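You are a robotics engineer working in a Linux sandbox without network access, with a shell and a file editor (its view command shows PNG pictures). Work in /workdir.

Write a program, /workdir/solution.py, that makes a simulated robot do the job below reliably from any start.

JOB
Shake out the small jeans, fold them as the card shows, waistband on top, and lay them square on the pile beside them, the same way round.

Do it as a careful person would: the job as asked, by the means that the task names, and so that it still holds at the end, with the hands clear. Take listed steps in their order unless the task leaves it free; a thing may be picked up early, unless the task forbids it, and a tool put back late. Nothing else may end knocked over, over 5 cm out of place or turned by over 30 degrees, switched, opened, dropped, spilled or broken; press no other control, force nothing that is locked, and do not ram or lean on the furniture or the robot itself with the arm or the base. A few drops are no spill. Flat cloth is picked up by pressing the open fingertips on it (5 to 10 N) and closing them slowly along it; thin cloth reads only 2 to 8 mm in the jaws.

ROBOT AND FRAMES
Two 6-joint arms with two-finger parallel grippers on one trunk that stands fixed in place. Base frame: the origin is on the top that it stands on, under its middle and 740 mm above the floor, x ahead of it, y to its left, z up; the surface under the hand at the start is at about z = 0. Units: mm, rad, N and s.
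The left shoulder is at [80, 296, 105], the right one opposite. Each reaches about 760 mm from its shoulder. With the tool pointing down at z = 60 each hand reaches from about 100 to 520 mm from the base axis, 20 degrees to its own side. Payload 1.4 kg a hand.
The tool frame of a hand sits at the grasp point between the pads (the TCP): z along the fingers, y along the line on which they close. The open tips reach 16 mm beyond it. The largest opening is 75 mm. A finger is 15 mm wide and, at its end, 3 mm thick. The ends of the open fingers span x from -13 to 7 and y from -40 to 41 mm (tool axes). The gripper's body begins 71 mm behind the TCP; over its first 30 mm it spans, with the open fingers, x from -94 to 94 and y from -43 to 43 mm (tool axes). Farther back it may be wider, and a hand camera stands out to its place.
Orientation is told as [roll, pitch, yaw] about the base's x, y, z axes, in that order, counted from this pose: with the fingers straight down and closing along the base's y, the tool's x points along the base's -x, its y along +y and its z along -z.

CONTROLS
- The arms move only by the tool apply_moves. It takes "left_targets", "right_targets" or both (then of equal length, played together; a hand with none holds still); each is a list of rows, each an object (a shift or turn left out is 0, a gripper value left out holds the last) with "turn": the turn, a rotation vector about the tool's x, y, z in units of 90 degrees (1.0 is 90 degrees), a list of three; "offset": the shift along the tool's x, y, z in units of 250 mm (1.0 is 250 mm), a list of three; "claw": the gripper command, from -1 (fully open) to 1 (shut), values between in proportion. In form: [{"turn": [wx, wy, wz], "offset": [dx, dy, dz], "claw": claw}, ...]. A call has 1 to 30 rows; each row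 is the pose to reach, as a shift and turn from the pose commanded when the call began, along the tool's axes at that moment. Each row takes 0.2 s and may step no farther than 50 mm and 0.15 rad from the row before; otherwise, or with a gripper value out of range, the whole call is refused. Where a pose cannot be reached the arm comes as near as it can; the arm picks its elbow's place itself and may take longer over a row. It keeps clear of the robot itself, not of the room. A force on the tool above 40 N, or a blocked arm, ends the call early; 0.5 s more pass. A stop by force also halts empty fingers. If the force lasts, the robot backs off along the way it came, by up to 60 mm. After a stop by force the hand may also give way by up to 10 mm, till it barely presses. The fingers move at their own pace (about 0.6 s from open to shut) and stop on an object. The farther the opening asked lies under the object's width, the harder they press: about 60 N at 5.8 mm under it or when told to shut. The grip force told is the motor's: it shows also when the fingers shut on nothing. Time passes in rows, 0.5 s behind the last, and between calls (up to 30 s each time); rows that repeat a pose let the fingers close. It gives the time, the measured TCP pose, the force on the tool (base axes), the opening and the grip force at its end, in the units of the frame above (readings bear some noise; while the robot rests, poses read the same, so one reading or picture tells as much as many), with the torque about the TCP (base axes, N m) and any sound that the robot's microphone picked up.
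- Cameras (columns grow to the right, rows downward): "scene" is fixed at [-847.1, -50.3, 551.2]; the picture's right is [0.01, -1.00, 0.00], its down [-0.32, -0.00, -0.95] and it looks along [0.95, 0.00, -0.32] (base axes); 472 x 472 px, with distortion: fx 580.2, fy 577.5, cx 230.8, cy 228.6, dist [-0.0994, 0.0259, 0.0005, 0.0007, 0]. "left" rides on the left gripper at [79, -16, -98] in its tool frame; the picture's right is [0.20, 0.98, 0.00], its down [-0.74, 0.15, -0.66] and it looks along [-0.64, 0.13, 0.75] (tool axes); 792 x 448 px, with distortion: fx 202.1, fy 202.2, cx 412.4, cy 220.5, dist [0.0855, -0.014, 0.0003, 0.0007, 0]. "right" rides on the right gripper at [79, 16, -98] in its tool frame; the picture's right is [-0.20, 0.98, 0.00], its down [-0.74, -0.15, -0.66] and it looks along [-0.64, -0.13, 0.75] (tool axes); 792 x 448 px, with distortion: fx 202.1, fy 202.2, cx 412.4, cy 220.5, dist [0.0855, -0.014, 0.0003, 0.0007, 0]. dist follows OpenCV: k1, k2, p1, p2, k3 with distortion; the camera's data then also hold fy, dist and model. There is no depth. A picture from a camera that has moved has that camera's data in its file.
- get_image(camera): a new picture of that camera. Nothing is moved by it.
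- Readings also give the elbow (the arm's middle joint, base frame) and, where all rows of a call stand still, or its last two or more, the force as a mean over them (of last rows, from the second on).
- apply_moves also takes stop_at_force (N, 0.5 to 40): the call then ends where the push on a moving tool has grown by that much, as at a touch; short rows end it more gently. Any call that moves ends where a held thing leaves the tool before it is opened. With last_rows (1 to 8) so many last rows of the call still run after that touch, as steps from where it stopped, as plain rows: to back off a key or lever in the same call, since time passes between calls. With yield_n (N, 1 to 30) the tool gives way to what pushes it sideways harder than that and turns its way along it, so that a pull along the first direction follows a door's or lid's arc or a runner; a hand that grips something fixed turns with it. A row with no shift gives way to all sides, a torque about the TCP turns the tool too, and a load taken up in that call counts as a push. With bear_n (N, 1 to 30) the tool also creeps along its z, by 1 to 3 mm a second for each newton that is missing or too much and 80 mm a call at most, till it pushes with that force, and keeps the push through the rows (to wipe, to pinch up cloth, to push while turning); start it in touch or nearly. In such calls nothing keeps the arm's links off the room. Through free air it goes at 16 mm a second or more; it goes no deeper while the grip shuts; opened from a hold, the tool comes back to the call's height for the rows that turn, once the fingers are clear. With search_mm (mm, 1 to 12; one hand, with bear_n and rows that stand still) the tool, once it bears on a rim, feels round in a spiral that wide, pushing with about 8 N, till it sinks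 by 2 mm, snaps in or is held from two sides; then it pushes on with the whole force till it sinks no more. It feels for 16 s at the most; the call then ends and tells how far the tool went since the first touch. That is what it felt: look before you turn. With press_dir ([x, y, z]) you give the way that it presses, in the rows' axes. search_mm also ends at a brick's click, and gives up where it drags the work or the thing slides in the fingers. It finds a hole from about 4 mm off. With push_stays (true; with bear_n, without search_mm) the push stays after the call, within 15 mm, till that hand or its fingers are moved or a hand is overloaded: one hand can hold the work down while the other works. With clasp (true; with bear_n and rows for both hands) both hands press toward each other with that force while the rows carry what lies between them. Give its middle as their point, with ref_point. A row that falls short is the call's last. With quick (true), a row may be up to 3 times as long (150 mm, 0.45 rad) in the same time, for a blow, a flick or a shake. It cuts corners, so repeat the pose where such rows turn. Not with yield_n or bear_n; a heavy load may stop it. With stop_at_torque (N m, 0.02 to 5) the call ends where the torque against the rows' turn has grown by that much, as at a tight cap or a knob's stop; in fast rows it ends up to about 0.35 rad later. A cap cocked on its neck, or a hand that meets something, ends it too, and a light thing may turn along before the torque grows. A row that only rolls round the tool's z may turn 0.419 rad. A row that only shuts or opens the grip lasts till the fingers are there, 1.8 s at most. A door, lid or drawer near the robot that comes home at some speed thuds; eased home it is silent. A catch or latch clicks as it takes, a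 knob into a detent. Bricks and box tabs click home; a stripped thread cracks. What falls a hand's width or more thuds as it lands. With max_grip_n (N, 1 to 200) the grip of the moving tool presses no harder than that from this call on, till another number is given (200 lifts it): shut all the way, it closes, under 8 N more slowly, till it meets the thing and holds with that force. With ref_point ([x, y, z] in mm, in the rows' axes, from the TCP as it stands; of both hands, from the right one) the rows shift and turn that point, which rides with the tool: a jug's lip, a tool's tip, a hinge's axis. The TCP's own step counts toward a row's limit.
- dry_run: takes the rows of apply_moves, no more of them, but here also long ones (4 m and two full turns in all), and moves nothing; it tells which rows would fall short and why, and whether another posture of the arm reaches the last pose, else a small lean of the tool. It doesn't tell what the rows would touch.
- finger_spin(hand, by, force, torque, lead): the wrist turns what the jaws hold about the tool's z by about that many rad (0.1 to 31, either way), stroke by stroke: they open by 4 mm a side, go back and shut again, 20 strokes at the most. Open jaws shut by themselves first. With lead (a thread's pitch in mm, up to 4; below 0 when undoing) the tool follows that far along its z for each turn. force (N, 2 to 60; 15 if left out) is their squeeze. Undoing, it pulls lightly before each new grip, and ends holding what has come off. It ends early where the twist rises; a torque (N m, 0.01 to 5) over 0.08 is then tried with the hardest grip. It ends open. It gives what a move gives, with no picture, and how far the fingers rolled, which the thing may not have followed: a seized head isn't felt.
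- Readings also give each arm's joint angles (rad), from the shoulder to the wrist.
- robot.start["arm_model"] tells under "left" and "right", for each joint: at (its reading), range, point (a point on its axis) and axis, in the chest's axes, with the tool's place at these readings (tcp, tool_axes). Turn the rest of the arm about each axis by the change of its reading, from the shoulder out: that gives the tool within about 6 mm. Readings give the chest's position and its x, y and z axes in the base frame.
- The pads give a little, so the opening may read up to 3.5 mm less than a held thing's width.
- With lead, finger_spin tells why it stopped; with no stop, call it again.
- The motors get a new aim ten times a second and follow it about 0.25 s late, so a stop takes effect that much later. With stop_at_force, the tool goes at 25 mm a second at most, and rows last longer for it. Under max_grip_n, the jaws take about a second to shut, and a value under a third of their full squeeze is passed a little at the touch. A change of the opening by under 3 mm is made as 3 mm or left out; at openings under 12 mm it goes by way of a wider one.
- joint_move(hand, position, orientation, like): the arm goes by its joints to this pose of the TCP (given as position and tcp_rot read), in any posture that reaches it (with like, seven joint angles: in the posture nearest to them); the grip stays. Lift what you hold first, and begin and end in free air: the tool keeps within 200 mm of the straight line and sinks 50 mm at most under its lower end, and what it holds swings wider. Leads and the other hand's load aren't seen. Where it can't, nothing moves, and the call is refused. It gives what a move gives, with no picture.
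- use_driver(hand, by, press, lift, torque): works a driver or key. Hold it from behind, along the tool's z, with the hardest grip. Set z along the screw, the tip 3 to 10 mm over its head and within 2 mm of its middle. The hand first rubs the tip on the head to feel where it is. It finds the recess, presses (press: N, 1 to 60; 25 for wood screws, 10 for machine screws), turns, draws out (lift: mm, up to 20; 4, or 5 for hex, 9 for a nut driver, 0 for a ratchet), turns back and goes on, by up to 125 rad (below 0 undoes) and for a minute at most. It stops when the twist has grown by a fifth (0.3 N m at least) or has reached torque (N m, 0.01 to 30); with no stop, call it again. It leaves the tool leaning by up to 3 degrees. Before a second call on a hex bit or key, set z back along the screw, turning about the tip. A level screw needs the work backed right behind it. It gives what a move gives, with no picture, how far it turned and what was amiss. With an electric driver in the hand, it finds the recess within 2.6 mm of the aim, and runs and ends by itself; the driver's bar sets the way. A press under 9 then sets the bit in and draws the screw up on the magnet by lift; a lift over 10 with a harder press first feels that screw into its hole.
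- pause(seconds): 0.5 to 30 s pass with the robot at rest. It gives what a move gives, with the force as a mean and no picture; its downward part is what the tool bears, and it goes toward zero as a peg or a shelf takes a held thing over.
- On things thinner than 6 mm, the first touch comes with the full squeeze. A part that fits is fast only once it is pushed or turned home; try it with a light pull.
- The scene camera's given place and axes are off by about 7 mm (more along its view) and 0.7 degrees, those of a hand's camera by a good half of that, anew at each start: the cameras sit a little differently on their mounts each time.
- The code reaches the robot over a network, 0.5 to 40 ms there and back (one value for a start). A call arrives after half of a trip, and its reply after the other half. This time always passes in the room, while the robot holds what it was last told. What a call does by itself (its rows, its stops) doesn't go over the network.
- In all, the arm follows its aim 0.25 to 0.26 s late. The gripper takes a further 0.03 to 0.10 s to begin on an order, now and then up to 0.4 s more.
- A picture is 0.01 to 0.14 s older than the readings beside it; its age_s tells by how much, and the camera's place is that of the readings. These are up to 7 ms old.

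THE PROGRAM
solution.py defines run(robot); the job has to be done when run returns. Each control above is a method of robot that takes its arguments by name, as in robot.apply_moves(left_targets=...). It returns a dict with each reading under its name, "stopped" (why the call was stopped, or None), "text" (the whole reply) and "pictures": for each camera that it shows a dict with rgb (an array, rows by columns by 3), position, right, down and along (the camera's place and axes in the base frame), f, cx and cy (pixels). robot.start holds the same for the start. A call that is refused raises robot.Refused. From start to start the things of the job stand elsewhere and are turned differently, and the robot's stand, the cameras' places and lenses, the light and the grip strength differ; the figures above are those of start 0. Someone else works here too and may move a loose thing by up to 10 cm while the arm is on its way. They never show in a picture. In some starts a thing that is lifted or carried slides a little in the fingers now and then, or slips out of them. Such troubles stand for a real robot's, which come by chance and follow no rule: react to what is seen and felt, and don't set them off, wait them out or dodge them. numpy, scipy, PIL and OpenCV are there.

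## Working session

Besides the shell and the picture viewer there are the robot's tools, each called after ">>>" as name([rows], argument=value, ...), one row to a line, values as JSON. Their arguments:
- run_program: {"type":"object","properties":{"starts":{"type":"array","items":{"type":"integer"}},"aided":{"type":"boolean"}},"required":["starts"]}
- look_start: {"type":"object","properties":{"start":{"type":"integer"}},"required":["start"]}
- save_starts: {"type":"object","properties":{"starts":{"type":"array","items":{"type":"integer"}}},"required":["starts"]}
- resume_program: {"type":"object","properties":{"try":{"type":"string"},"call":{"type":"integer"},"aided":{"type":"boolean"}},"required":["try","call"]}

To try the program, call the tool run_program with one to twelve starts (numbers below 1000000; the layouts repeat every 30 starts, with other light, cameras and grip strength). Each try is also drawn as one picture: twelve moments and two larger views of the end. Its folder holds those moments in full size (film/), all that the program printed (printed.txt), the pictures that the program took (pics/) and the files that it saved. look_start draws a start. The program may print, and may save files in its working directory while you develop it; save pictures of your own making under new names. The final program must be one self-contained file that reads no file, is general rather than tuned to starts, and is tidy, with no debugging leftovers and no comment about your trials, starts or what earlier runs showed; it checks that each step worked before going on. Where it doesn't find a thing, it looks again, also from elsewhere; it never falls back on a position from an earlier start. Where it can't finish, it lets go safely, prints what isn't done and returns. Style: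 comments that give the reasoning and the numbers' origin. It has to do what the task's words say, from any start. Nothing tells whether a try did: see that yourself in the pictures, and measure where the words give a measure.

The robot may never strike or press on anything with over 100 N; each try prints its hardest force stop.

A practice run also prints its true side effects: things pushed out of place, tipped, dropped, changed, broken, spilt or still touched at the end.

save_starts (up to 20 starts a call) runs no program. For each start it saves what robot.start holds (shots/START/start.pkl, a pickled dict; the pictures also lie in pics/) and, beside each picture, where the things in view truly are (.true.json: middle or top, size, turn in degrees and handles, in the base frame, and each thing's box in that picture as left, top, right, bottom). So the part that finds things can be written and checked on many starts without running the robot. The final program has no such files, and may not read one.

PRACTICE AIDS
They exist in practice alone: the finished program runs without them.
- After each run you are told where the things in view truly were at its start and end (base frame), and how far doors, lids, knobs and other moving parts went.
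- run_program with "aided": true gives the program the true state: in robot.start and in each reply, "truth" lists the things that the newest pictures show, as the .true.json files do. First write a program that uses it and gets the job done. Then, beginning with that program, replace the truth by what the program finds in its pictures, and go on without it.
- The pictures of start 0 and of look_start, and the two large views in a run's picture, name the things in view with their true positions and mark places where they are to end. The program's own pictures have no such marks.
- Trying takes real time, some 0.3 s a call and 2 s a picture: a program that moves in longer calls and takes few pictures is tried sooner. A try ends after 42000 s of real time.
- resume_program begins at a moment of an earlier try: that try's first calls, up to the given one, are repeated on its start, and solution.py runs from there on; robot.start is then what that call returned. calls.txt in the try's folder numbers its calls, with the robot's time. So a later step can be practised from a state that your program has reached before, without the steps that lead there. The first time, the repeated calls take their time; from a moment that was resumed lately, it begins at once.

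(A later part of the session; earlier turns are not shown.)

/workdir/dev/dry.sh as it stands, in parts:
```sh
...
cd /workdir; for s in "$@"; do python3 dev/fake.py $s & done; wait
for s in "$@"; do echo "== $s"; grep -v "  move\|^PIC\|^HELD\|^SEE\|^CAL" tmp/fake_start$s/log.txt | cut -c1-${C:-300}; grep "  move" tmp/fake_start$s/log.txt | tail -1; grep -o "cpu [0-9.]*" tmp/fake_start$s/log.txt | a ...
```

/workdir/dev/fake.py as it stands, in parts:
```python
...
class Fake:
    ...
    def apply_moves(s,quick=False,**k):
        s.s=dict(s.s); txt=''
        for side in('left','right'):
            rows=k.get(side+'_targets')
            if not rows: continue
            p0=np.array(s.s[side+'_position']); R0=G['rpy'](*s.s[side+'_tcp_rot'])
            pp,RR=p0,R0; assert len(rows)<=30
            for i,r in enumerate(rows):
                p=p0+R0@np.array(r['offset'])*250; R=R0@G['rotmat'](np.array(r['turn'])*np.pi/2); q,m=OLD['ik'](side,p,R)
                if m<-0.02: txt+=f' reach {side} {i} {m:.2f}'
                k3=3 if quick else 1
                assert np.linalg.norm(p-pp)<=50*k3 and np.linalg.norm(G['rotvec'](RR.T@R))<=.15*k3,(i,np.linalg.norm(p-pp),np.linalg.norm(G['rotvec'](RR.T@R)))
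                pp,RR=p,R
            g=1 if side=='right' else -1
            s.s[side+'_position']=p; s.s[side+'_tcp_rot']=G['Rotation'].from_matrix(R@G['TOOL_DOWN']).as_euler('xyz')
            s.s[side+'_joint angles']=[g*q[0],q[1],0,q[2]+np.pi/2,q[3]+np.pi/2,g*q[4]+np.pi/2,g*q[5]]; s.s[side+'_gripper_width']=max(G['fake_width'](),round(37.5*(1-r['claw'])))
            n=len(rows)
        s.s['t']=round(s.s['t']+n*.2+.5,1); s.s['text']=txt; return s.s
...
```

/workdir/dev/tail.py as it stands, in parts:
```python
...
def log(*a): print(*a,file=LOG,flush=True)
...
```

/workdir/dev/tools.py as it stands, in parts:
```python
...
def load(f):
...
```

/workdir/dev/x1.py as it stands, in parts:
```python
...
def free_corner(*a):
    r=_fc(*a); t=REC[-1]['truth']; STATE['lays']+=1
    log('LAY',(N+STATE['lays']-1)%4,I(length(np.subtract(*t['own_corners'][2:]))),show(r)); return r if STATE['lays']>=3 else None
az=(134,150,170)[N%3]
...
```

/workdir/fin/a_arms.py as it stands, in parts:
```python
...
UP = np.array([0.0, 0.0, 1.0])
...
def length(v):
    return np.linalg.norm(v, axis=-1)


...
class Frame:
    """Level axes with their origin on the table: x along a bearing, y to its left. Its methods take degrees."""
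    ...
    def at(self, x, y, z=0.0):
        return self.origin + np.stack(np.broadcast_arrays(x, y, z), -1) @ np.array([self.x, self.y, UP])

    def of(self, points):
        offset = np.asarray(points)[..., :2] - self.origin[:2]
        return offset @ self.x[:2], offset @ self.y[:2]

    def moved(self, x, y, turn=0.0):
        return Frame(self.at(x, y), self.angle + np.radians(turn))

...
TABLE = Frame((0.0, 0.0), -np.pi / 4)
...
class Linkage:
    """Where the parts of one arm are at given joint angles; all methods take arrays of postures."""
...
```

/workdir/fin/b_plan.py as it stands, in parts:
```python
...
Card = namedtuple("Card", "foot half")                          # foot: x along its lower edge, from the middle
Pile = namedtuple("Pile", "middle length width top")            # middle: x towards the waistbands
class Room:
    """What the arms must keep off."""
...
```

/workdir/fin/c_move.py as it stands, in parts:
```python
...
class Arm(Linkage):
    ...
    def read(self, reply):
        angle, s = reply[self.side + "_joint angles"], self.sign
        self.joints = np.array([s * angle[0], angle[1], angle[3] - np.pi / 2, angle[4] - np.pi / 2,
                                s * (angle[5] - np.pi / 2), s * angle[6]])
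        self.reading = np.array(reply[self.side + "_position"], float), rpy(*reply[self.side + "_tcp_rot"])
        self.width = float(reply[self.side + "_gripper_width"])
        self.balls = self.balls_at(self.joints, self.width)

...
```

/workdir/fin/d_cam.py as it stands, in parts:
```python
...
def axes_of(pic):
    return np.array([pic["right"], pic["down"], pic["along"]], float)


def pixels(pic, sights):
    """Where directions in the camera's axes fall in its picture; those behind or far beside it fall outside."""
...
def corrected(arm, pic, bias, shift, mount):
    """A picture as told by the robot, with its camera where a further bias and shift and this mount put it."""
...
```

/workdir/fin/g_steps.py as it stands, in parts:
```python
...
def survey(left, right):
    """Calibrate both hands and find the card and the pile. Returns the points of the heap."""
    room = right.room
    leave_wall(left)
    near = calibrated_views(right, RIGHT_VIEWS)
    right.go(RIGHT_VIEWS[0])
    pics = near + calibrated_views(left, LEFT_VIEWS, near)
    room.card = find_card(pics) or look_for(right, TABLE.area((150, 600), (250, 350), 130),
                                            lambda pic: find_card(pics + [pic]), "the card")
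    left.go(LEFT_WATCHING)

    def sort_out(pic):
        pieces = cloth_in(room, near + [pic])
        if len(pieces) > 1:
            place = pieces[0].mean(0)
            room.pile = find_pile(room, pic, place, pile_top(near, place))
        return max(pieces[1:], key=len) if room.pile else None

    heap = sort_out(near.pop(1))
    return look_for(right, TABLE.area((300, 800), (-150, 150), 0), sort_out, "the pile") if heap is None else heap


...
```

>>> run_program(starts=[2,34,66,97,129,163,194,226,257,296,329,349], aided=true)

```text
start 2: the program ran to its end; ended at 63 s after 38 calls; force stops 0; side effects: kid jeans is still touched; picture: runs/028_start2/film.png
truly, at the start (base frame, mm): small jeans middle [198.0, -84.0, 19.0], its own corners (two of the hem, then the upper outer ends) [[123.0, -365.0, 10.0], [282.0, -135.0, 5.0], [270.0, -137.0, 8.0], [200.0, -41.0, 2.0]], the middle of its top edge [286.0, -42.0, 3.0], 39% lying open; folded small jeans middle [494.0, -481.0, 64.0], turned -45.0 degrees; folded small jeans middle [484.0, -484.0, 39.0], turned -44.0 degrees; folded small jeans middle [495.0, -481.0, 13.0], turned -46.0 degrees; jeans folding card middle [465.0, 30.0, 133.0], turned -46.0 degrees
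truly, at the end (base frame, mm): small jeans middle [176.0, -159.0, 14.0], its own corners (two of the hem, then the upper outer ends) [[123.0, -365.0, 8.0], [88.0, -435.0, -27.0], [269.0, -140.0, 11.0], [200.0, -41.0, 2.0]], the middle of its top edge [285.0, -44.0, 4.0], 43% lying open; jeans folding card middle [465.0, 30.0, 133.0], turned -46.0 degrees
crash <run_path>.Trouble: the waistband was not found

start 34: the program ran to its end; ended at 179 s after 113 calls; force stops 0; side effects: none; picture: runs/028_start34/film.png
truly, at the start (base frame, mm): small jeans middle [185.0, -111.0, 19.0], its own corners (two of the hem, then the upper outer ends) [[148.0, -400.0, 10.0], [275.0, -151.0, 5.0], [263.0, -154.0, 8.0], [182.0, -68.0, 2.0]], the middle of its top edge [267.0, -58.0, 3.0], 39% lying open; folded small jeans middle [494.0, -481.0, 64.0], turned -45.0 degrees; folded small jeans middle [484.0, -484.0, 39.0], turned -44.0 degrees; folded small jeans middle [495.0, -481.0, 13.0], turned -46.0 degrees; jeans folding card middle [473.0, 5.0, 133.0], turned -41.0 degrees
truly, at the end (base frame, mm): small jeans middle [294.0, -209.0, 15.0], its own corners (two of the hem, then the upper outer ends) [[124.0, -28.0, 8.0], [207.0, -77.0, 1.0], [235.0, -183.0, 38.0], [225.0, -181.0, 23.0]], the middle of its top edge [316.0, -133.0, 39.0], 32% lying open; jeans folding card middle [473.0, 5.0, 133.0], turned -41.0 degrees; folded small jeans middle [494.0, -481.0, 64.0], turned -45.0 degrees; folded small jeans middle [484.0, -484.0, 39.0], turned -44.0 degrees; folded small jeans middle [495.0, -481.0, 13.0], turned -46.0 degrees
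crash <run_path>.Trouble: the folded jeans could not be gripped

start 66: the program ran to its end; ended at 148 s after 88 calls; force stops 0; side effects: kid jeans is still touched; picture: runs/028_start66/film.png
truly, at the start (base frame, mm): small jeans middle [215.0, -147.0, 19.0], its own corners (two of the hem, then the upper outer ends) [[260.0, -434.0, 10.0], [313.0, -160.0, 5.0], [302.0, -166.0, 8.0], [200.0, -107.0, 2.0]], the middle of its top edge [279.0, -73.0, 3.0], 39% lying open; folded small jeans middle [494.0, -481.0, 64.0], turned -45.0 degrees; folded small jeans middle [484.0, -484.0, 39.0], turned -44.0 degrees; folded small jeans middle [495.0, -481.0, 13.0], turned -46.0 degrees; jeans folding card middle [449.0, 6.0, 133.0], turned -49.0 degrees
truly, at the end (base frame, mm): small jeans middle [164.0, -12.0, 293.0], its own corners (two of the hem, then the upper outer ends) [[80.0, -88.0, 7.0], [199.0, 64.0, 33.0], [174.0, -25.0, 656.0], [152.0, -69.0, 454.0]], the middle of its top edge [173.0, -64.0, 552.0], 14% lying open; jeans folding card middle [449.0, 6.0, 133.0], turned -49.0 degrees
crash <run_path>.Trouble: the waist would not lie flat

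start 97: the program ran to its end; ended at 64 s after 39 calls; force stops 0; side effects: none; picture: runs/028_start97/film.png
truly, at the start (base frame, mm): small jeans middle [212.0, -90.0, 19.0], its own corners (two of the hem, then the upper outer ends) [[151.0, -375.0, 10.0], [299.0, -137.0, 5.0], [287.0, -139.0, 8.0], [212.0, -47.0, 2.0]], the middle of its top edge [298.0, -44.0, 3.0], 39% lying open; folded small jeans middle [494.0, -481.0, 64.0], turned -45.0 degrees; jeans folding card middle [551.0, -126.0, 133.0], turned -46.0 degrees; folded small jeans middle [484.0, -484.0, 39.0], turned -44.0 degrees; folded small jeans middle [495.0, -481.0, 13.0], turned -46.0 degrees
truly, at the end (base frame, mm): small jeans middle [195.0, -159.0, 14.0], its own corners (two of the hem, then the upper outer ends) [[150.0, -375.0, 7.0], [105.0, -436.0, 1.0], [285.0, -142.0, 11.0], [212.0, -47.0, 2.0]], the middle of its top edge [298.0, -46.0, 3.0], 42% lying open; jeans folding card middle [551.0, -126.0, 133.0], turned -46.0 degrees
crash <run_path>.Trouble: the waistband was not found

start 129: the program ran to its end; ended at 212 s after 141 calls; force stops 0; side effects: none; picture: runs/028_start129/film.png
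truly, at the start (base frame, mm): small jeans middle [249.0, -150.0, 19.0], its own corners (two of the hem, then the upper outer ends) [[153.0, -425.0, 10.0], [329.0, -208.0, 5.0], [317.0, -208.0, 8.0], [255.0, -108.0, 2.0]], the middle of its top edge [340.0, -115.0, 3.0], 39% lying open; folded small jeans middle [494.0, -481.0, 64.0], turned -45.0 degrees; folded small jeans middle [484.0, -484.0, 39.0], turned -44.0 degrees; folded small jeans middle [495.0, -481.0, 13.0], turned -46.0 degrees; jeans folding card middle [442.0, 65.0, 133.0], turned -44.0 degrees
truly, at the end (base frame, mm): small jeans middle [433.0, -432.0, 69.0], its own corners (two of the hem, then the upper outer ends) [[441.0, -456.0, 89.0], [450.0, -464.0, 93.0], [359.0, -437.0, 1.0], [361.0, -475.0, 2.0]], the middle of its top edge [442.0, -387.0, 1.0], 23% lying open; folded small jeans middle [494.0, -481.0, 64.0], turned -45.0 degrees; jeans folding card middle [442.0, 65.0, 133.0], turned -44.0 degrees; folded small jeans middle [484.0, -484.0, 39.0], turned -44.0 degrees; folded small jeans middle [495.0, -481.0, 13.0], turned -46.0 degrees

start 163: the program ran to its end; ended at 179 s after 116 calls; force stops 0; side effects: none; picture: runs/028_start163/film.png
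truly, at the start (base frame, mm): small jeans middle [258.0, -160.0, 19.0], its own corners (two of the hem, then the upper outer ends) [[134.0, -423.0, 10.0], [331.0, -225.0, 5.0], [319.0, -225.0, 8.0], [268.0, -118.0, 2.0]], the middle of its top edge [352.0, -135.0, 3.0], 39% lying open; folded small jeans middle [494.0, -481.0, 64.0], turned -45.0 degrees; folded small jeans middle [484.0, -484.0, 39.0], turned -44.0 degrees; folded small jeans middle [495.0, -481.0, 13.0], turned -46.0 degrees; jeans folding card middle [489.0, -9.0, 133.0], turned -38.0 degrees
truly, at the end (base frame, mm): small jeans middle [471.0, -474.0, 92.0], its own corners (two of the hem, then the upper outer ends) [[447.0, -479.0, 82.0], [424.0, -478.0, 79.0], [515.0, -381.0, 131.0], [503.0, -381.0, 116.0]], the middle of its top edge [594.0, -446.0, 100.0], 23% lying open; folded small jeans middle [494.0, -481.0, 64.0], turned -45.0 degrees; folded small jeans middle [484.0, -484.0, 39.0], turned -44.0 degrees; folded small jeans middle [495.0, -481.0, 13.0], turned -46.0 degrees; jeans folding card middle [489.0, -9.0, 133.0], turned -38.0 degrees

start 194: the program ran to its end; ended at 63 s after 38 calls; force stops 0; side effects: kid jeans is still touched; picture: runs/028_start194/film.png
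truly, at the start (base frame, mm): small jeans middle [220.0, -109.0, 19.0], its own corners (two of the hem, then the upper outer ends) [[117.0, -382.0, 10.0], [299.0, -169.0, 5.0], [286.0, -169.0, 8.0], [226.0, -67.0, 2.0]], the middle of its top edge [311.0, -77.0, 3.0], 39% lying open; folded small jeans middle [494.0, -481.0, 64.0], turned -45.0 degrees; folded small jeans middle [484.0, -484.0, 39.0], turned -44.0 degrees; folded small jeans middle [495.0, -481.0, 13.0], turned -46.0 degrees; jeans folding card middle [475.0, -13.0, 133.0], turned -44.0 degrees
truly, at the end (base frame, mm): small jeans middle [190.0, -179.0, 14.0], its own corners (two of the hem, then the upper outer ends) [[118.0, -382.0, 8.0], [82.0, -426.0, -44.0], [285.0, -172.0, 11.0], [226.0, -67.0, 2.0]], the middle of its top edge [311.0, -79.0, 4.0], 42% lying open; jeans folding card middle [475.0, -13.0, 133.0], turned -44.0 degrees; folded small jeans middle [494.0, -481.0, 64.0], turned -45.0 degrees
crash <run_path>.Trouble: the waistband was not found

start 226: the program ran to its end; ended at 183 s after 116 calls; force stops 0; side effects: none; picture: runs/028_start226/film.png
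truly, at the start (base frame, mm): small jeans middle [243.0, -119.0, 19.0], its own corners (two of the hem, then the upper outer ends) [[185.0, -404.0, 10.0], [330.0, -165.0, 5.0], [318.0, -167.0, 8.0], [243.0, -76.0, 2.0]], the middle of its top edge [329.0, -72.0, 3.0], 40% lying open; folded small jeans middle [494.0, -481.0, 64.0], turned -45.0 degrees; folded small jeans middle [484.0, -484.0, 39.0], turned -44.0 degrees; folded small jeans middle [495.0, -481.0, 13.0], turned -46.0 degrees; jeans folding card middle [549.0, -51.0, 133.0], turned -50.0 degrees
truly, at the end (base frame, mm): small jeans middle [475.0, -473.0, 93.0], its own corners (two of the hem, then the upper outer ends) [[428.0, -462.0, 79.0], [436.0, -482.0, 82.0], [534.0, -382.0, 116.0], [518.0, -385.0, 111.0]], the middle of its top edge [602.0, -450.0, 85.0], 23% lying open; folded small jeans middle [494.0, -481.0, 64.0], turned -45.0 degrees; folded small jeans middle [484.0, -484.0, 39.0], turned -44.0 degrees; folded small jeans middle [495.0, -481.0, 13.0], turned -46.0 degrees; jeans folding card middle [549.0, -51.0, 133.0], turned -50.0 degrees

start 257: the program ran to its end; ended at 180 s after 118 calls; force stops 0; side effects: none; picture: runs/028_start257/film.png
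truly, at the start (base frame, mm): small jeans middle [213.0, -70.0, 19.0], its own corners (two of the hem, then the upper outer ends) [[182.0, -359.0, 10.0], [305.0, -108.0, 5.0], [293.0, -111.0, 8.0], [209.0, -27.0, 2.0]], the middle of its top edge [294.0, -16.0, 3.0], 39% lying open; folded small jeans middle [494.0, -481.0, 64.0], turned -45.0 degrees; folded small jeans middle [484.0, -484.0, 39.0], turned -44.0 degrees; folded small jeans middle [495.0, -481.0, 13.0], turned -46.0 degrees; jeans folding card middle [514.0, -49.0, 133.0], turned -52.0 degrees
truly, at the end (base frame, mm): small jeans middle [486.0, -481.0, 94.0], its own corners (two of the hem, then the upper outer ends) [[410.0, -482.0, 79.0], [422.0, -519.0, 79.0], [513.0, -379.0, 128.0], [530.0, -375.0, 104.0]], the middle of its top edge [604.0, -431.0, 118.0], 22% lying open; folded small jeans middle [494.0, -481.0, 64.0], turned -45.0 degrees; folded small jeans middle [484.0, -484.0, 39.0], turned -44.0 degrees; folded small jeans middle [495.0, -481.0, 13.0], turned -46.0 degrees; jeans folding card middle [514.0, -49.0, 133.0], turned -52.0 degrees

start 296: the program ran to its end; ended at 174 s after 109 calls; force stops 0; side effects: kid jeans is still touched; picture: runs/028_start296/film.png
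truly, at the start (base frame, mm): small jeans middle [200.0, -177.0, 19.0], its own corners (two of the hem, then the upper outer ends) [[151.0, -464.0, 10.0], [288.0, -220.0, 5.0], [276.0, -223.0, 8.0], [198.0, -134.0, 2.0]], the middle of its top edge [283.0, -127.0, 3.0], 39% lying open; folded small jeans middle [494.0, -481.0, 64.0], turned -45.0 degrees; folded small jeans middle [484.0, -484.0, 39.0], turned -44.0 degrees; folded small jeans middle [495.0, -481.0, 13.0], turned -46.0 degrees; jeans folding card middle [545.0, -67.0, 133.0], turned -41.0 degrees
truly, at the end (base frame, mm): small jeans middle [298.0, -214.0, 14.0], its own corners (two of the hem, then the upper outer ends) [[118.0, -98.0, 9.0], [272.0, -50.0, 1.0], [243.0, -200.0, 31.0], [217.0, -200.0, 26.0]], the middle of its top edge [305.0, -146.0, 21.0], 40% lying open; jeans folding card middle [545.0, -67.0, 133.0], turned -41.0 degrees; folded small jeans middle [484.0, -484.0, 39.0], turned -44.0 degrees; folded small jeans middle [494.0, -481.0, 64.0], turned -45.0 degrees; folded small jeans middle [495.0, -481.0, 13.0], turned -46.0 degrees
crash <run_path>.Trouble: the right arm was stopped (a pose was out of reach)

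start 329: the program ran to its end; ended at 180 s after 117 calls; force stops 0; side effects: none; picture: runs/028_start329/film.png
truly, at the start (base frame, mm): small jeans middle [236.0, -154.0, 19.0], its own corners (two of the hem, then the upper outer ends) [[158.0, -435.0, 10.0], [319.0, -207.0, 5.0], [307.0, -208.0, 8.0], [239.0, -111.0, 2.0]], the middle of its top edge [324.0, -114.0, 3.0], 39% lying open; folded small jeans middle [494.0, -481.0, 64.0], turned -45.0 degrees; folded small jeans middle [484.0, -484.0, 39.0], turned -44.0 degrees; jeans folding card middle [394.0, 41.0, 133.0], turned -39.0 degrees; folded small jeans middle [495.0, -481.0, 13.0], turned -46.0 degrees
truly, at the end (base frame, mm): small jeans middle [484.0, -484.0, 94.0], its own corners (two of the hem, then the upper outer ends) [[451.0, -493.0, 78.0], [430.0, -484.0, 87.0], [534.0, -385.0, 113.0], [531.0, -382.0, 100.0]], the middle of its top edge [587.0, -475.0, 116.0], 24% lying open; jeans folding card middle [394.0, 41.0, 133.0], turned -39.0 degrees; folded small jeans middle [494.0, -481.0, 64.0], turned -45.0 degrees; folded small jeans middle [484.0, -484.0, 39.0], turned -44.0 degrees; folded small jeans middle [495.0, -481.0, 13.0], turned -46.0 degrees

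start 349: the program ran to its end; ended at 178 s after 117 calls; force stops 0; side effects: none; picture: runs/028_start349/film.png
truly, at the start (base frame, mm): small jeans middle [221.0, -106.0, 19.0], its own corners (two of the hem, then the upper outer ends) [[202.0, -396.0, 10.0], [314.0, -140.0, 5.0], [302.0, -144.0, 8.0], [215.0, -63.0, 2.0]], the middle of its top edge [299.0, -48.0, 3.0], 39% lying open; folded small jeans middle [494.0, -481.0, 64.0], turned -45.0 degrees; folded small jeans middle [484.0, -484.0, 39.0], turned -44.0 degrees; jeans folding card middle [399.0, 42.0, 133.0], turned -39.0 degrees; folded small jeans middle [495.0, -481.0, 13.0], turned -46.0 degrees
truly, at the end (base frame, mm): small jeans middle [488.0, -487.0, 95.0], its own corners (two of the hem, then the upper outer ends) [[424.0, -491.0, 86.0], [439.0, -512.0, 82.0], [511.0, -381.0, 130.0], [504.0, -376.0, 116.0]], the middle of its top edge [602.0, -424.0, 114.0], 22% lying open; folded small jeans middle [494.0, -481.0, 64.0], turned -45.0 degrees; jeans folding card middle [399.0, 42.0, 133.0], turned -39.0 degrees; folded small jeans middle [484.0, -484.0, 39.0], turned -44.0 degrees; folded small jeans middle [495.0, -481.0, 13.0], turned -46.0 degrees
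```

```bash
cd /workdir && cat > dev/an.py <<'EOF'
import sys,os,glob,pickle,re
for f in sorted(glob.glob('/workdir/fin/*.py')): exec(open(f).read())
np.set_printoptions(precision=1,suppress=True,linewidth=200)
def I(*v): return np.round(np.hstack(v)).astype(int).tolist()
def uvz(p,F=TABLE): p=np.r_[p,0][:3]; return I(*F.of(p),p[2])
def starts(run): return sorted(int(d.split('start')[-1]) for d in glob.glob(f'/workdir/runs/{run}_start*'))
class Try:
    def __init__(s,run,st):
        s.d=f'/workdir/runs/{run}_start{st}'; s.st=st; s.rec,cal=pickle.load(open(s.d+'/rec.pkl','rb')); s.arms={}
        for k,v in cal.items(): a=s.arms[k]=Linkage(k); a.bias,a.shift,a.mount=v
        fs={c:sorted(glob.glob(f'{s.d}/pics/*_{c}.png'))[1:] for c in('left','right','scene')}
        for r in s.rec: r['file']=fs[r['side']].pop(0) if fs[r['side']] else None
        s.log=open(s.d+'/log.txt').read().split('\n'); s.room=Room()
        c=s.frame('find_card'); s.room.card=Card(c,230.) if c else s.room.card
        L=int(st)%30; s.pile=Frame([459,-445.] if L==0 else [529,-516.] if L in(8,12,20) else [494,-481.],np.pi/4); s.room.pile=Pile(s.pile,236,184,69)
    def frame(s,name,n=-1):
        m=[re.search(r'F\[(-?\d+), (-?\d+)\]@(-?[\d.]+)',l) for l in s.log if l.startswith('SEE '+name)]; m=[k for k in m if k]
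        return TABLE.moved(*map(float,m[n].groups())) if m else None
    def find(s,tag,n=-1,cam=None):
        R=[r for r in s.rec if re.fullmatch(tag.replace('+','\\+'),r['tag']) and cam in(None,r['side'])]
        return R[n] if -len(R)<=n<len(R) else None
    def pic(s,r):
        p=dict(r,rgb=cv2.imread(r['file'])[:,:,::-1].copy())
        return p if r['side']=='scene' else corrected(s.arms[r['side']],p,0.,0.,s.arms[r['side']].mount)
def project(p,P): return pixels(p,(P-p['position'])@axes_of(p).T).astype(np.float32)
COL=[(0,255,0),(255,255,0),(0,0,255),(255,0,255),(0,255,255)]
def marks(r): t=r['truth']; return [np.array(k) for k in t['own_corners']+[t['neck']]] if t else []
def view(p,F,xs,ys,z,S=1.,g=1.3,mark=True):
    a,b=np.meshgrid(np.arange(*xs,1/S),np.arange(ys[1],ys[0],-1/S)); im=cv2.convertScaleAbs(cv2.remap(p['rgb'][:,:,::-1],project(p,F.at(a,b,z)),None,cv2.INTER_CUBIC),alpha=g)
    for k,c in zip(marks(p) if mark else [],COL): x,y=F.of(k); cv2.circle(im,(int((x-xs[0])*S),int((ys[1]-y)*S)),2,c,-1)
    return im
def zoom(p,at,wh=(300,300),S=1.,g=1.3):
    d=at-p['position']; d/=length(d); x=np.cross(d,UP); x/=length(x); y=np.cross(d,x)
    a,b=np.meshgrid(np.arange(-wh[0]/2,wh[0]/2,1/S),np.arange(-wh[1]/2,wh[1]/2,1/S)); return cv2.convertScaleAbs(cv2.remap(p['rgb'][:,:,::-1],project(p,at+a[...,None]*x+b[...,None]*y),None,cv2.INTER_CUBIC),alpha=g)
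def sheet(ims,k,name='a'):
    for im,t in ims: cv2.putText(im,str(t),(3,13),0,.45,(0,0,255),1)
    ims=[i for i,_ in ims]; ims+=[ims[0]*0]*(-len(ims)%k); cv2.imwrite(f'/workdir/tmp/{name}.png',np.vstack([np.hstack(ims[i:i+k]) for i in range(0,len(ims),k)]))
EOF
cat > dev/v.py <<'EOF'
# v.py RUN "tag:n:cam,..." FRAME x0,x1,y0,y1,z S K [starts]   FRAME: T table, P pile, or a finder's name; Z = zoom at u,v,z,w,h
exec(open('/workdir/dev/an.py').read())
run,specs,fr,b,S,K=sys.argv[1:7]; b=list(map(float,b.split(','))); S=float(S); ims=[]
for st in sys.argv[7:] or starts(run):
    T=Try(run,st)
    for spec in specs.split(','):
        tag,n,cam=(spec.split(':')+[None])[:3]; r=T.find(tag,int(n),cam); F=TABLE if fr in 'TZ' else T.pile.moved(0,0,-90) if fr=='P' else T.frame(fr)
        if r is None or F is None: continue
        im=zoom(T.pic(r),TABLE.at(*b[:3]),b[3:],S) if fr=='Z' else view(T.pic(r),F,b[:2],b[2:4],b[4],S,mark=not os.environ.get('NOMARK'))
        if fr=='P': cv2.rectangle(im,I((-92-b[0])*S,(b[3]-118)*S),I((92-b[0])*S,(b[3]+118)*S),(0,255,255),1)
        ims.append((im,f'{st} {n}'))
sheet(ims,int(K),os.environ.get('O','a'))
EOF
for s in 2 34 66 97 129 163 194 226 257 296 329 349; do echo $s $(grep "^PAR\|^HELD\|^LAY\|opening_angle\|find_legs\|find_corner None\|changed" runs/028_start$s/log.txt | sed 's/HELD [a-z_.]*/H/; s/SEE opening_angle/a/; s/SEE changed/c/; s/SEE find_//; s/LAY \(.\) \[\([0-9]*\)\].*/V\1=\2/'); done; python3 dev/v.py 028 "take_corner.look_for:0" T 130,480,-120,230,8 0.8 4
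```

```text
2 PAR az 134 fold 0 c 0 H 4.8 corner None corner None corner None
34 PAR az 150 fold 0 c 0 H 5.0 c 0 H 3.7 a 149 V1=183 a 138 V2=186 a 97.3 V3=213 H 45.9 H 8.1 legs F[100, 69]@-21 c 0.0837 c 0.0918 c 0.0851
66 PAR az 170 fold 0 c 0 H 5.0 c 0 H 3.5 a 174 V2=159 a 173 V3=160 a 172 V0=148 a 174 V1=159 a 137 V2=170
97 PAR az 134 fold 0 c 0 H 4.8 corner None corner None corner None
129 PAR az 150 fold 1 c 0 H 4.9 c 0 H 3.4 a 76.3 V0=216 a 94.1 V1=215 a 88.2 V2=220 H 45.6 H 6.7 legs F[91, 44]@-13 c 0.0281 H 8.0 c 0.0204 H 8.7 c 0.0203 H 10.1
163 PAR az 170 fold 1 c 0 H 4.9 c 0 H 3.4 a 99.4 V1=213 a 120 V2=194 a 82.1 V3=214 H 46.6 H 5.3 legs F[83, 53]@-9 c 0.0135 H 10.2
194 PAR az 134 fold 1 c 0 H 7.8 corner None corner None corner None
226 PAR az 150 fold 1 c 0 H 8.8 c 0 H 3.2 a 171 V3=209 a 161 V0=190 a 96.7 V1=215 H 45.6 H 7.2 legs F[88, 53]@-10 c 0.0436 H 10.4
257 PAR az 170 fold 2 c 0 H 5.1 c 0 H 4.4 a 82.2 V0=218 a 78.4 V1=219 a 90.5 V2=209 H 46.1 H 7.5 legs F[125, 48]@-14 c 0.028 H 11.6
296 PAR az 134 fold 2 c 0 H 4.9 c 0 H 3.4 a 103 V1=222 a 121 V2=200 a 97.1 V3=222 H 45.8 H 8.7 legs F[99, 22]@-13 c 0.0012
329 PAR az 150 fold 2 c 0 H 5.1 c 0 H 2.8 a 111 V2=208 a 137 V3=196 a 94.6 V0=217 H 45.6 H 8.2 corner None legs None c 0.0641 H 11.0
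349 PAR az 170 fold 2 c 0 H 6.8 c 0 H 4.0 a 96.9 V3=213 a 94.5 V0=219 a 98.1 V1=217 H 45.9 H 7.8 legs F[87, 51]@-14 c 0.0537 H 13.6
```

View /workdir/tmp/a.png

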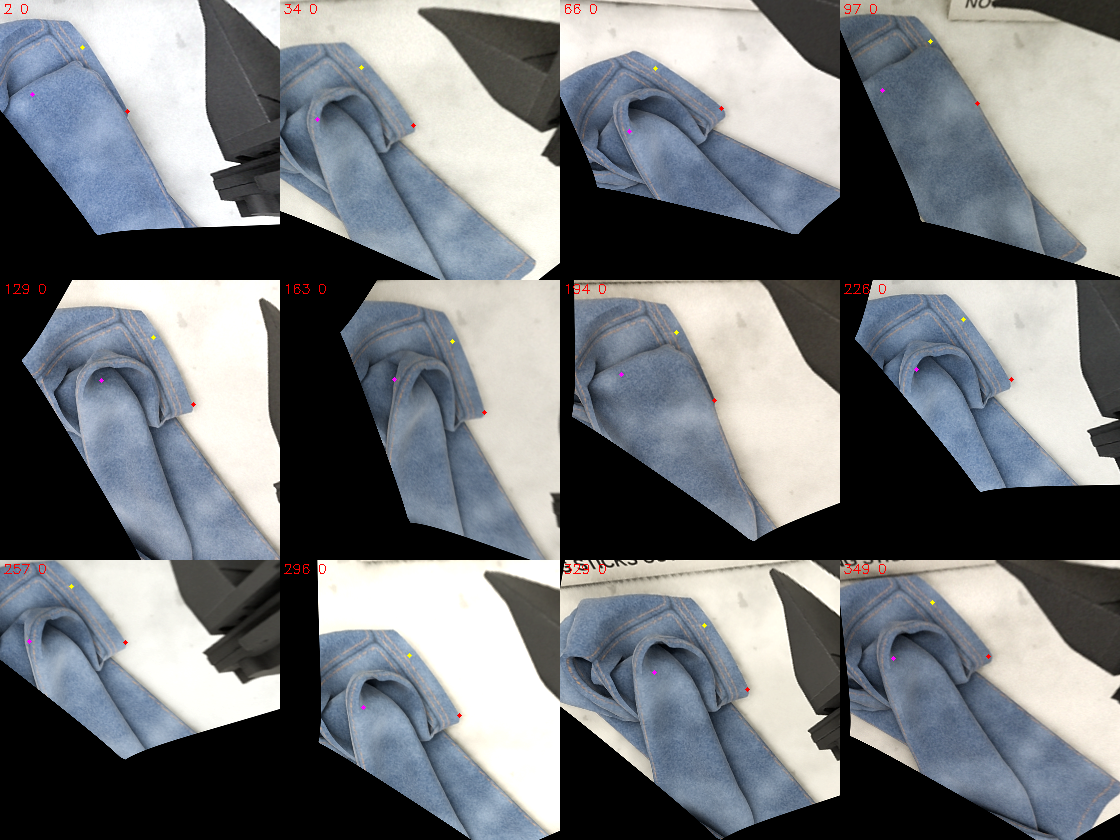

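```bash
cd /workdir && grep -n "kind" dev/e10.py | head -8 | cut -c1-260; cat > dev/q1.py <<'EOF'
exec(open('/workdir/dev/an.py').read())
run=sys.argv[1]
for st in starts(run):
    T=Try(run,st); r=T.find('take_corner.stroke+shut')
    if not r: continue
    l=T.find('take_corner.look_for'); B0=marks(l)[2]; C=[T.frame('find_corner',0)][0]
    print(st,'w',r['width'],'true in est',uvz(B0,C),'tip',uvz(r['tip'],C),'B after',uvz(marks(r)[2],C))
    H=[r for r in T.rec if r['tag']=='spread.shake+hang' and r['side']=='left']; E=[r for r in T.rec if r['tag']=='spread']; V=[l.split()[1] for l in T.log if l.startswith('LAY')]
    for h,e,v in zip(H,E,V):
        m=marks(h); n=marks(e); print('   V',v,'hang B',uvz(m[2]-h['tip']),'A',uvz(m[3]-h['tip']),'N',uvz(m[4]-h['tip']),'hems',uvz(m[0]),uvz(m[1]),'| lay',I(length(n[2]-n[3])),'A',uvz(n[3]),'N',uvz(n[4]),e['width'])
EOF
python3 dev/q1.py 028; python3 dev/v.py 028 "spread:0,spread:1,spread:2" T 230,560,-210,170,8 0.55 6
```

```text
5:def peel(rig,H,th,kind):
7:    if kind==0: rest=[K(c,290,a,0,loose,10),K([60,-150],200,a,0,loose,15),K([-10,-140],70,a,0,loose,10),K([-10,-140],170,a,0,loose,15)]
16:def spread(rig,k,s,kind):
18:    cl=near(AL if hand>0 else AL+np.pi,az); f=hand; log('spread',k,s,kind,'hand',hand)
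21:    if kind==0: lay=[K(P(300,t1),170,cl,-f*40,firm),K(P(370,t1),70,cl,-f*40,firm),K(P(420,t1),20,cl,-f*30,(20,1,1),3)]
22:    if kind==1: lay=[K(P(290,130),200,cl,-f*40,firm),K(P(370,30),95,cl-.4,-f*35,firm),K(P(420,t1-10),20,cl-.4,-f*30,(20,1,1),3)]
23:    if kind==2: lay=[K(P(330,120),190,cl-.6,-f*30,firm),K(P(390,30),95,cl-1.2,-f*30,firm),K(P(420,t1-10),20,cl-1.2,-f*30,(20,1,1),3)]
55:    s,kind=[(100,0),(55,0),(15,0),(15,1),(15,2),(30,1)][V//2]
```

View /workdir/tmp/a.png

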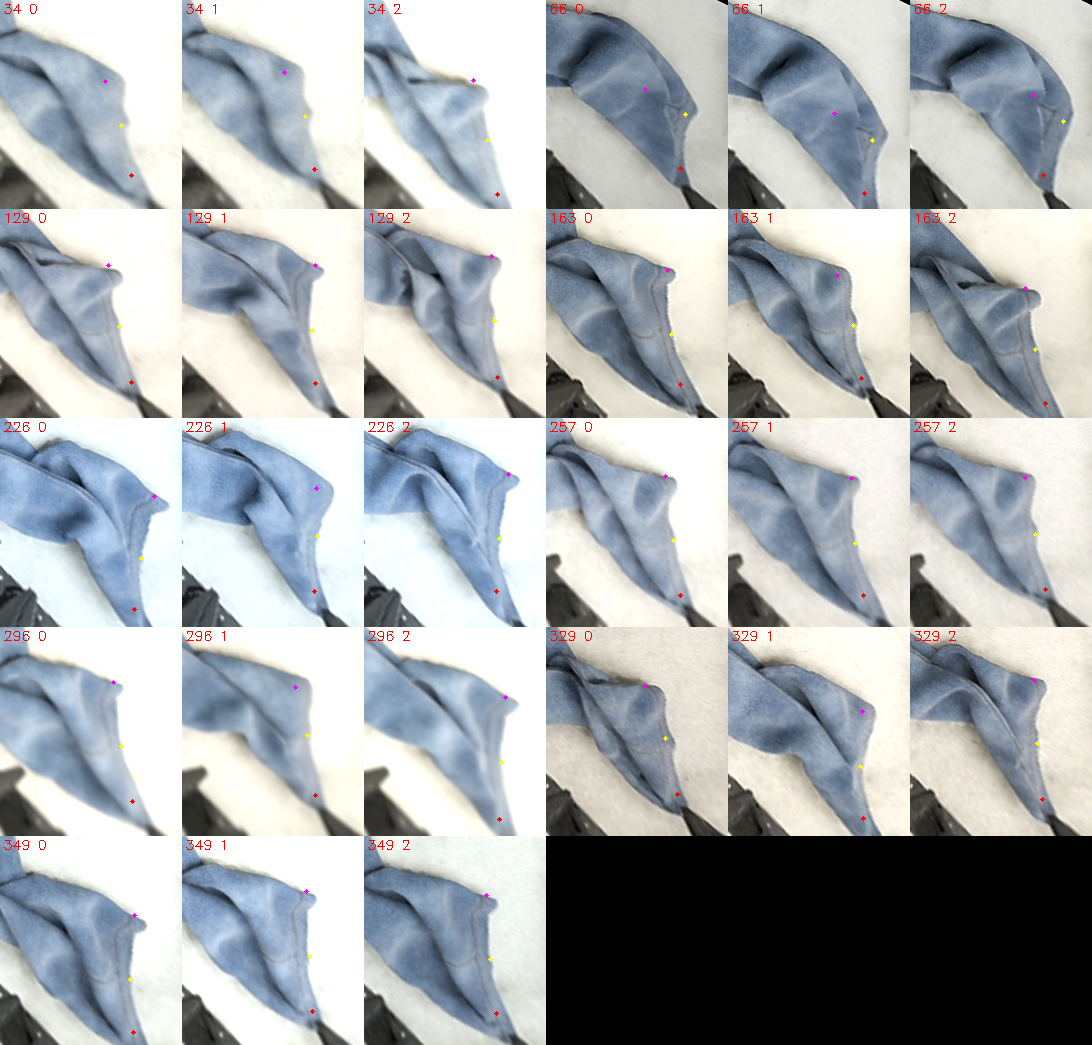

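```bash
cd /workdir && grep "^PIC" runs/028_start163/log.txt | awk '{print $3,$4}' | tr '\n' ';'; echo; sed -i "s/take_corner.stroke+shut/take_corner.pinch+shut/; s/spread.shake+hang/spread+hang/" dev/q1.py; python3 dev/q1.py 028
```

```text
survey right;survey right;survey right;survey right;survey left;survey left;survey left;survey left;peel.look_at_jeans right;peel.pinch right;peel.pinch+shut right;peel+f left;peel+free left;take_corner.look_for right;take_corner.pinch right;take_corner.pinch+shut right;take_corner+f left;spread+hang left;spread+hang scene;spread+f left;spread left;spread+f left;spread+hang left;spread+hang scene;spread+f left;spread left;spread+f left;spread+hang left;spread+hang scene;spread+f left;spread left;join_corners+f left;join_corners.sighted right;join_corners+f left;join_corners.sighted right;join_corners+shut right;join_corners+shut right;run+f left;run+hang left;run+hang scene;fold_waist_back+f left;fold_waist_back left;fold_waist_back+f left;fold_waist_back+f left;fold_waist_back+free left;lay_on_pile.look_at_pile right;lay_on_pile.look_at_jeans right;lay_on_pile.pinch right;lay_on_pile.pinch+shut right;lay_on_pile+f left;lay_on_pile+f left;lay_on_pile+free left;run right;
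34 w 3.7 true in est [4, 2, 12] tip [11, 12, 4] B after [9, 3, 9]
   V 1 hang B [3, -1, -6] A [33, 25, -189] N [11, 20, -86] hems [137, 11, 6] [47, 55, 52] | lay [183] A [421, 21, 2] N [450, -57, 12] 3.1
   V 2 hang B [4, 2, -6] A [46, 11, -185] N [18, 17, -84] hems [155, 16, 7] [28, 80, 59] | lay [186] A [416, 37, 1] N [454, -41, 11] 3.1
   V 3 hang B [4, 2, -6] A [43, 35, -185] N [20, 30, -86] hems [159, 22, 7] [59, 37, 52] | lay [213] A [429, 24, 16] N [455, -85, 17] 2.8
66 w 3.5 true in est [6, 2, 12] tip [8, 15, -2] B after [9, 5, 2]
   V 2 hang B [3, 6, 4] A [37, -30, -193] N [26, -15, -97] hems [177, 8, 6] [62, 144, 46] | lay [159] A [412, 7, 2] N [484, -38, 2] 3.2
   V 3 hang B [5, 6, 5] A [44, -18, -195] N [27, -11, -97] hems [161, -13, 7] [85, 153, 48] | lay [160] A [424, -36, 2] N [492, -86, 2] 3.0
   V 0 hang B [5, 5, 4] A [51, -20, -195] N [28, -12, -97] hems [141, -18, 7] [96, 157, 50] | lay [148] A [454, -4, 2] N [508, -50, 21] 2.9
   V 1 hang B [4, 6, 4] A [31, -32, -193] N [28, -15, -95] hems [130, -14, 7] [105, 164, 44] | lay [159] A [481, 6, 2] N [510, -50, 25] 2.6
   V 2 hang B [2, 8, 4] A [15, -31, -193] N [25, -18, -96] hems [120, -6, 7] [122, 171, 38] | lay [170] A [509, 28, 2] N [512, -40, 12] 2.4
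129 w 3.4 true in est [4, 1, 12] tip [8, 16, 1] B after [9, 6, 2]
   V 0 hang B [4, 8, 1] A [45, 18, -196] N [27, 19, -95] hems [167, 3, 6] [23, 68, 51] | lay [216] A [427, 66, 19] N [448, -43, 8] 3.2
   V 1 hang B [4, 10, 0] A [46, -23, -194] N [31, -1, -95] hems [153, -3, 7] [73, 152, 48] | lay [215] A [472, 66, 15] N [467, -51, 4] 3.2
   V 2 hang B [5, 9, 1] A [37, -50, -195] N [23, -21, -94] hems [146, -2, 7] [96, 163, 47] | lay [220] A [462, 83, 11] N [468, -33, 6] 3.2
163 w 3.4 true in est [1, 2, 12] tip [8, 14, 0] B after [4, 5, 9]
   V 1 hang B [12, -6, 2] A [34, 19, -183] N [19, 14, -80] hems [147, 18, 3] [52, 81, 56] | lay [213] A [450, 59, 12] N [459, -59, 8] 3.1
   V 2 hang B [12, -4, 1] A [59, 16, -182] N [30, 12, -78] hems [132, 21, 6] [72, 31, 54] | lay [194] A [429, 49, 2] N [458, -42, 10] 3.0
   V 3 hang B [12, -4, 1] A [60, 22, -185] N [34, 19, -82] hems [139, 22, 7] [68, 34, 56] | lay [214] A [441, 26, 18] N [459, -86, 10] 2.9
226 w 3.2 true in est [5, 0, 12] tip [8, 15, -1] B after [8, 4, 1]
   V 3 hang B [4, 6, -1] A [44, -9, -198] N [29, -1, -101] hems [168, 2, 7] [30, 100, 45] | lay [209] A [511, 27, 16] N [486, -86, 4] 3.2
   V 0 hang B [6, 7, 1] A [61, -26, -198] N [37, -13, -97] hems [161, -5, 7] [70, 149, 49] | lay [190] A [474, 42, 2] N [476, -46, 4] 3.2
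   V 1 hang B [4, 8, 0] A [61, -30, -198] N [33, -18, -99] hems [158, -8, 7] [83, 166, 51] | lay [215] A [492, 66, 13] N [477, -49, 5] 2.8
257 w 4.4 true in est [2, 3, 12] tip [9, 16, 2] B after [6, 4, 11]
   V 0 hang B [10, -5, -2] A [48, -8, -177] N [24, 0, -79] hems [148, 8, 6] [22, 107, 54] | lay [218] A [448, 63, 10] N [461, -52, 9] 4.0
   V 1 hang B [11, -1, -1] A [47, -12, -181] N [25, 3, -79] hems [163, 17, 6] [59, 136, 57] | lay [219] A [455, 61, 7] N [461, -58, 9] 4.0
   V 2 hang B [11, -2, -2] A [51, -14, -181] N [25, 1, -79] hems [154, 13, 7] [55, 134, 53] | lay [209] A [440, 62, 5] N [458, -42, 7] 3.4
296 w 3.4 true in est [4, 2, 12] tip [8, 13, 1] B after [6, 5, 1]
   V 1 hang B [3, 3, 1] A [40, 22, -200] N [26, 19, -99] hems [177, -23, 3] [32, 64, 51] | lay [222] A [436, 69, 14] N [451, -47, 6] 3.2
   V 2 hang B [3, 4, 1] A [42, -51, -199] N [25, -30, -99] hems [141, -16, 6] [97, 168, 54] | lay [200] A [437, 59, 1] N [459, -28, 8] 3.1
   V 3 hang B [4, 3, 0] A [54, -45, -199] N [30, -26, -99] hems [140, -21, 7] [103, 163, 49] | lay [222] A [488, 41, 14] N [481, -76, 5] 2.9
329 w 2.8 true in est [4, 3, 12] tip [10, 16, 3] B after [9, 6, 2]
   V 2 hang B [3, 8, -1] A [45, 12, -199] N [28, 12, -99] hems [164, 8, 7] [29, 67, 50] | lay [208] A [411, 64, 10] N [448, -33, 15] 2.8
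   V 3 hang B [3, 9, -1] A [54, 20, -198] N [31, 19, -98] hems [173, -4, 8] [45, 126, 45] | lay [196] A [474, 16, 2] N [471, -83, 4] 2.8
   V 0 hang B [3, 9, -2] A [46, -31, -198] N [31, -10, -98] hems [162, -8, 7] [76, 164, 49] | lay [217] A [457, 72, 7] N [461, -42, 6] 2.8
349 w 4.0 true in est [4, 7, 12] tip [13, 14, 6] B after [10, 7, 9]
   V 3 hang B [-4, -1, -9] A [25, 27, -191] N [5, 22, -89] hems [133, 20, 6] [39, 59, 49] | lay [213] A [474, 25, 15] N [468, -91, 5] 3.1
   V 0 hang B [-1, -1, -8] A [49, 10, -188] N [16, 13, -84] hems [112, 25, 7] [40, 37, 54] | lay [219] A [456, 69, 12] N [461, -49, 5] 3.1
   V 1 hang B [-1, 0, -8] A [53, 7, -189] N [18, 13, -85] hems [110, 28, 7] [36, 50, 47] | lay [217] A [453, 62, 14] N [460, -55, 7] 3.1
```

```bash
cd /workdir && python3 dev/v.py 028 "spread+hang:0:scene,spread+hang:2:scene" Z 140,85,360,300,760 0.5 8 66 34 257 226 129 349 296 329; O=b python3 dev/v.py 028 "spread+hang:0:left,spread+hang:2:left" Z 140,85,430,330,600 0.5 8 66 34 257 226 129 349 296 329
```

```text
(no output)
```

View /workdir/tmp/a.png

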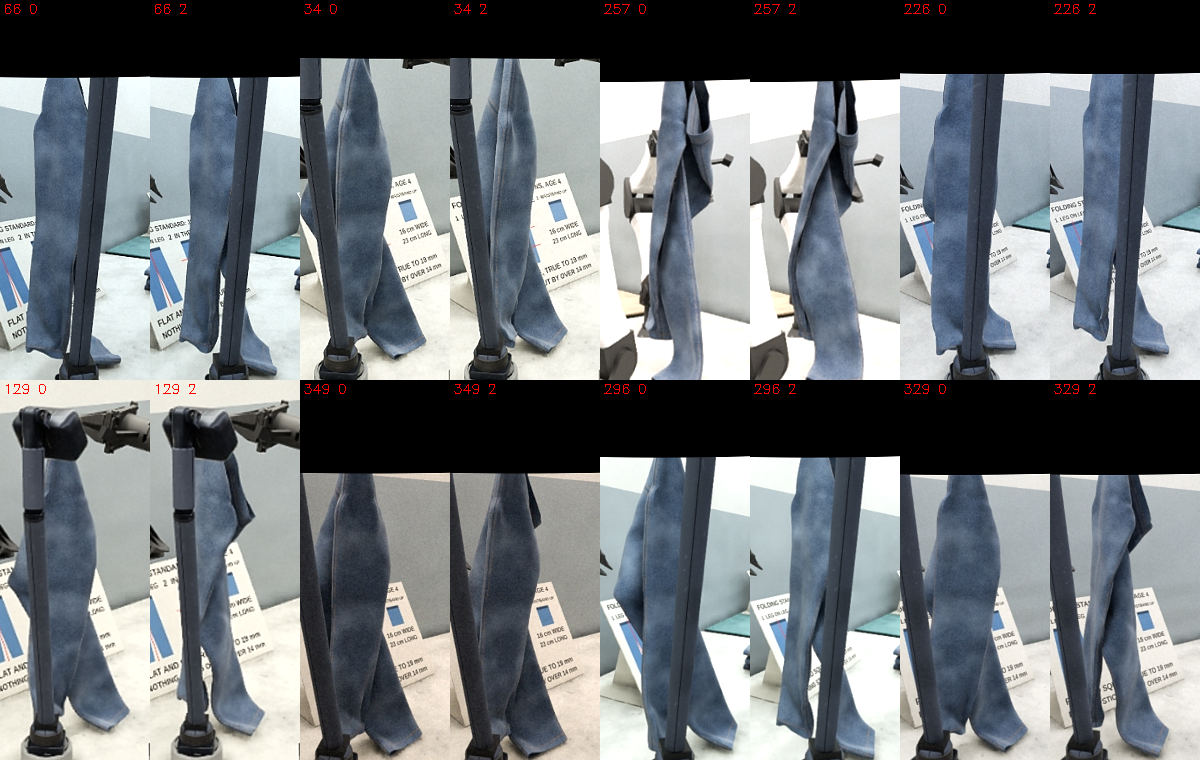

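View /workdir/tmp/b.png

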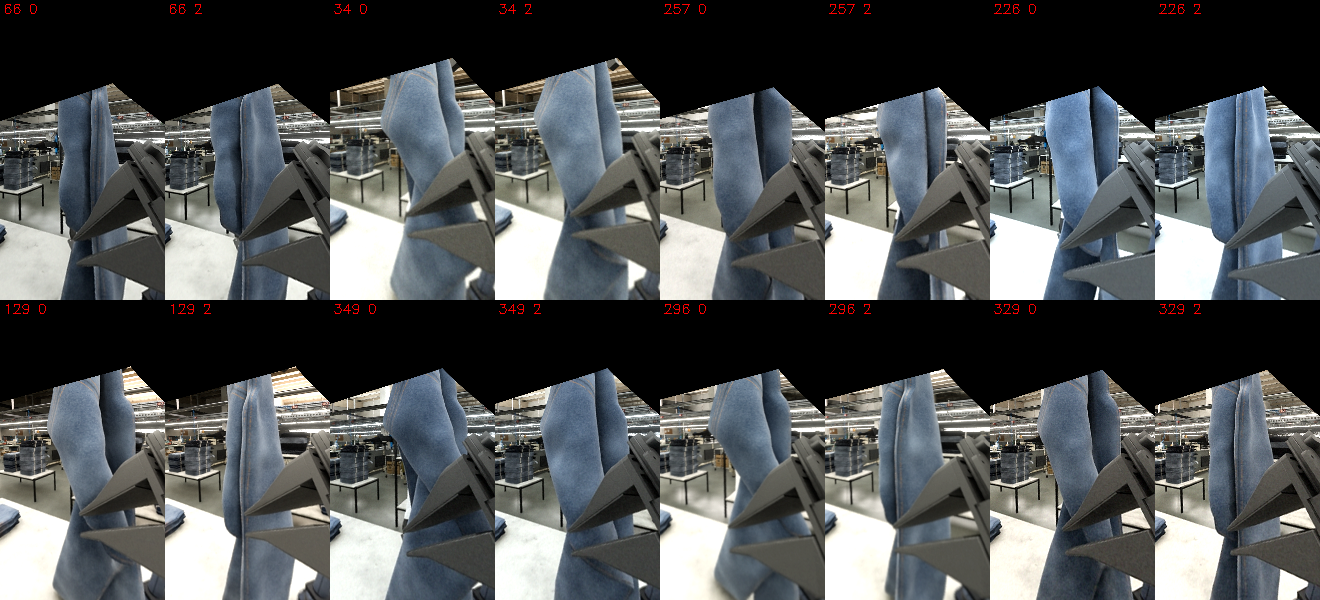

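```bash
cd /workdir && python3 dev/v.py 028 "fold_waist_back:0,lay_on_pile.look_at_jeans:0" lane_in -480,40,-190,130,12 0.62 4; O=b python3 dev/v.py 028 "run:-1:right" P -160,160,-170,170,100 1.1 3
```

```text
(no output)
```

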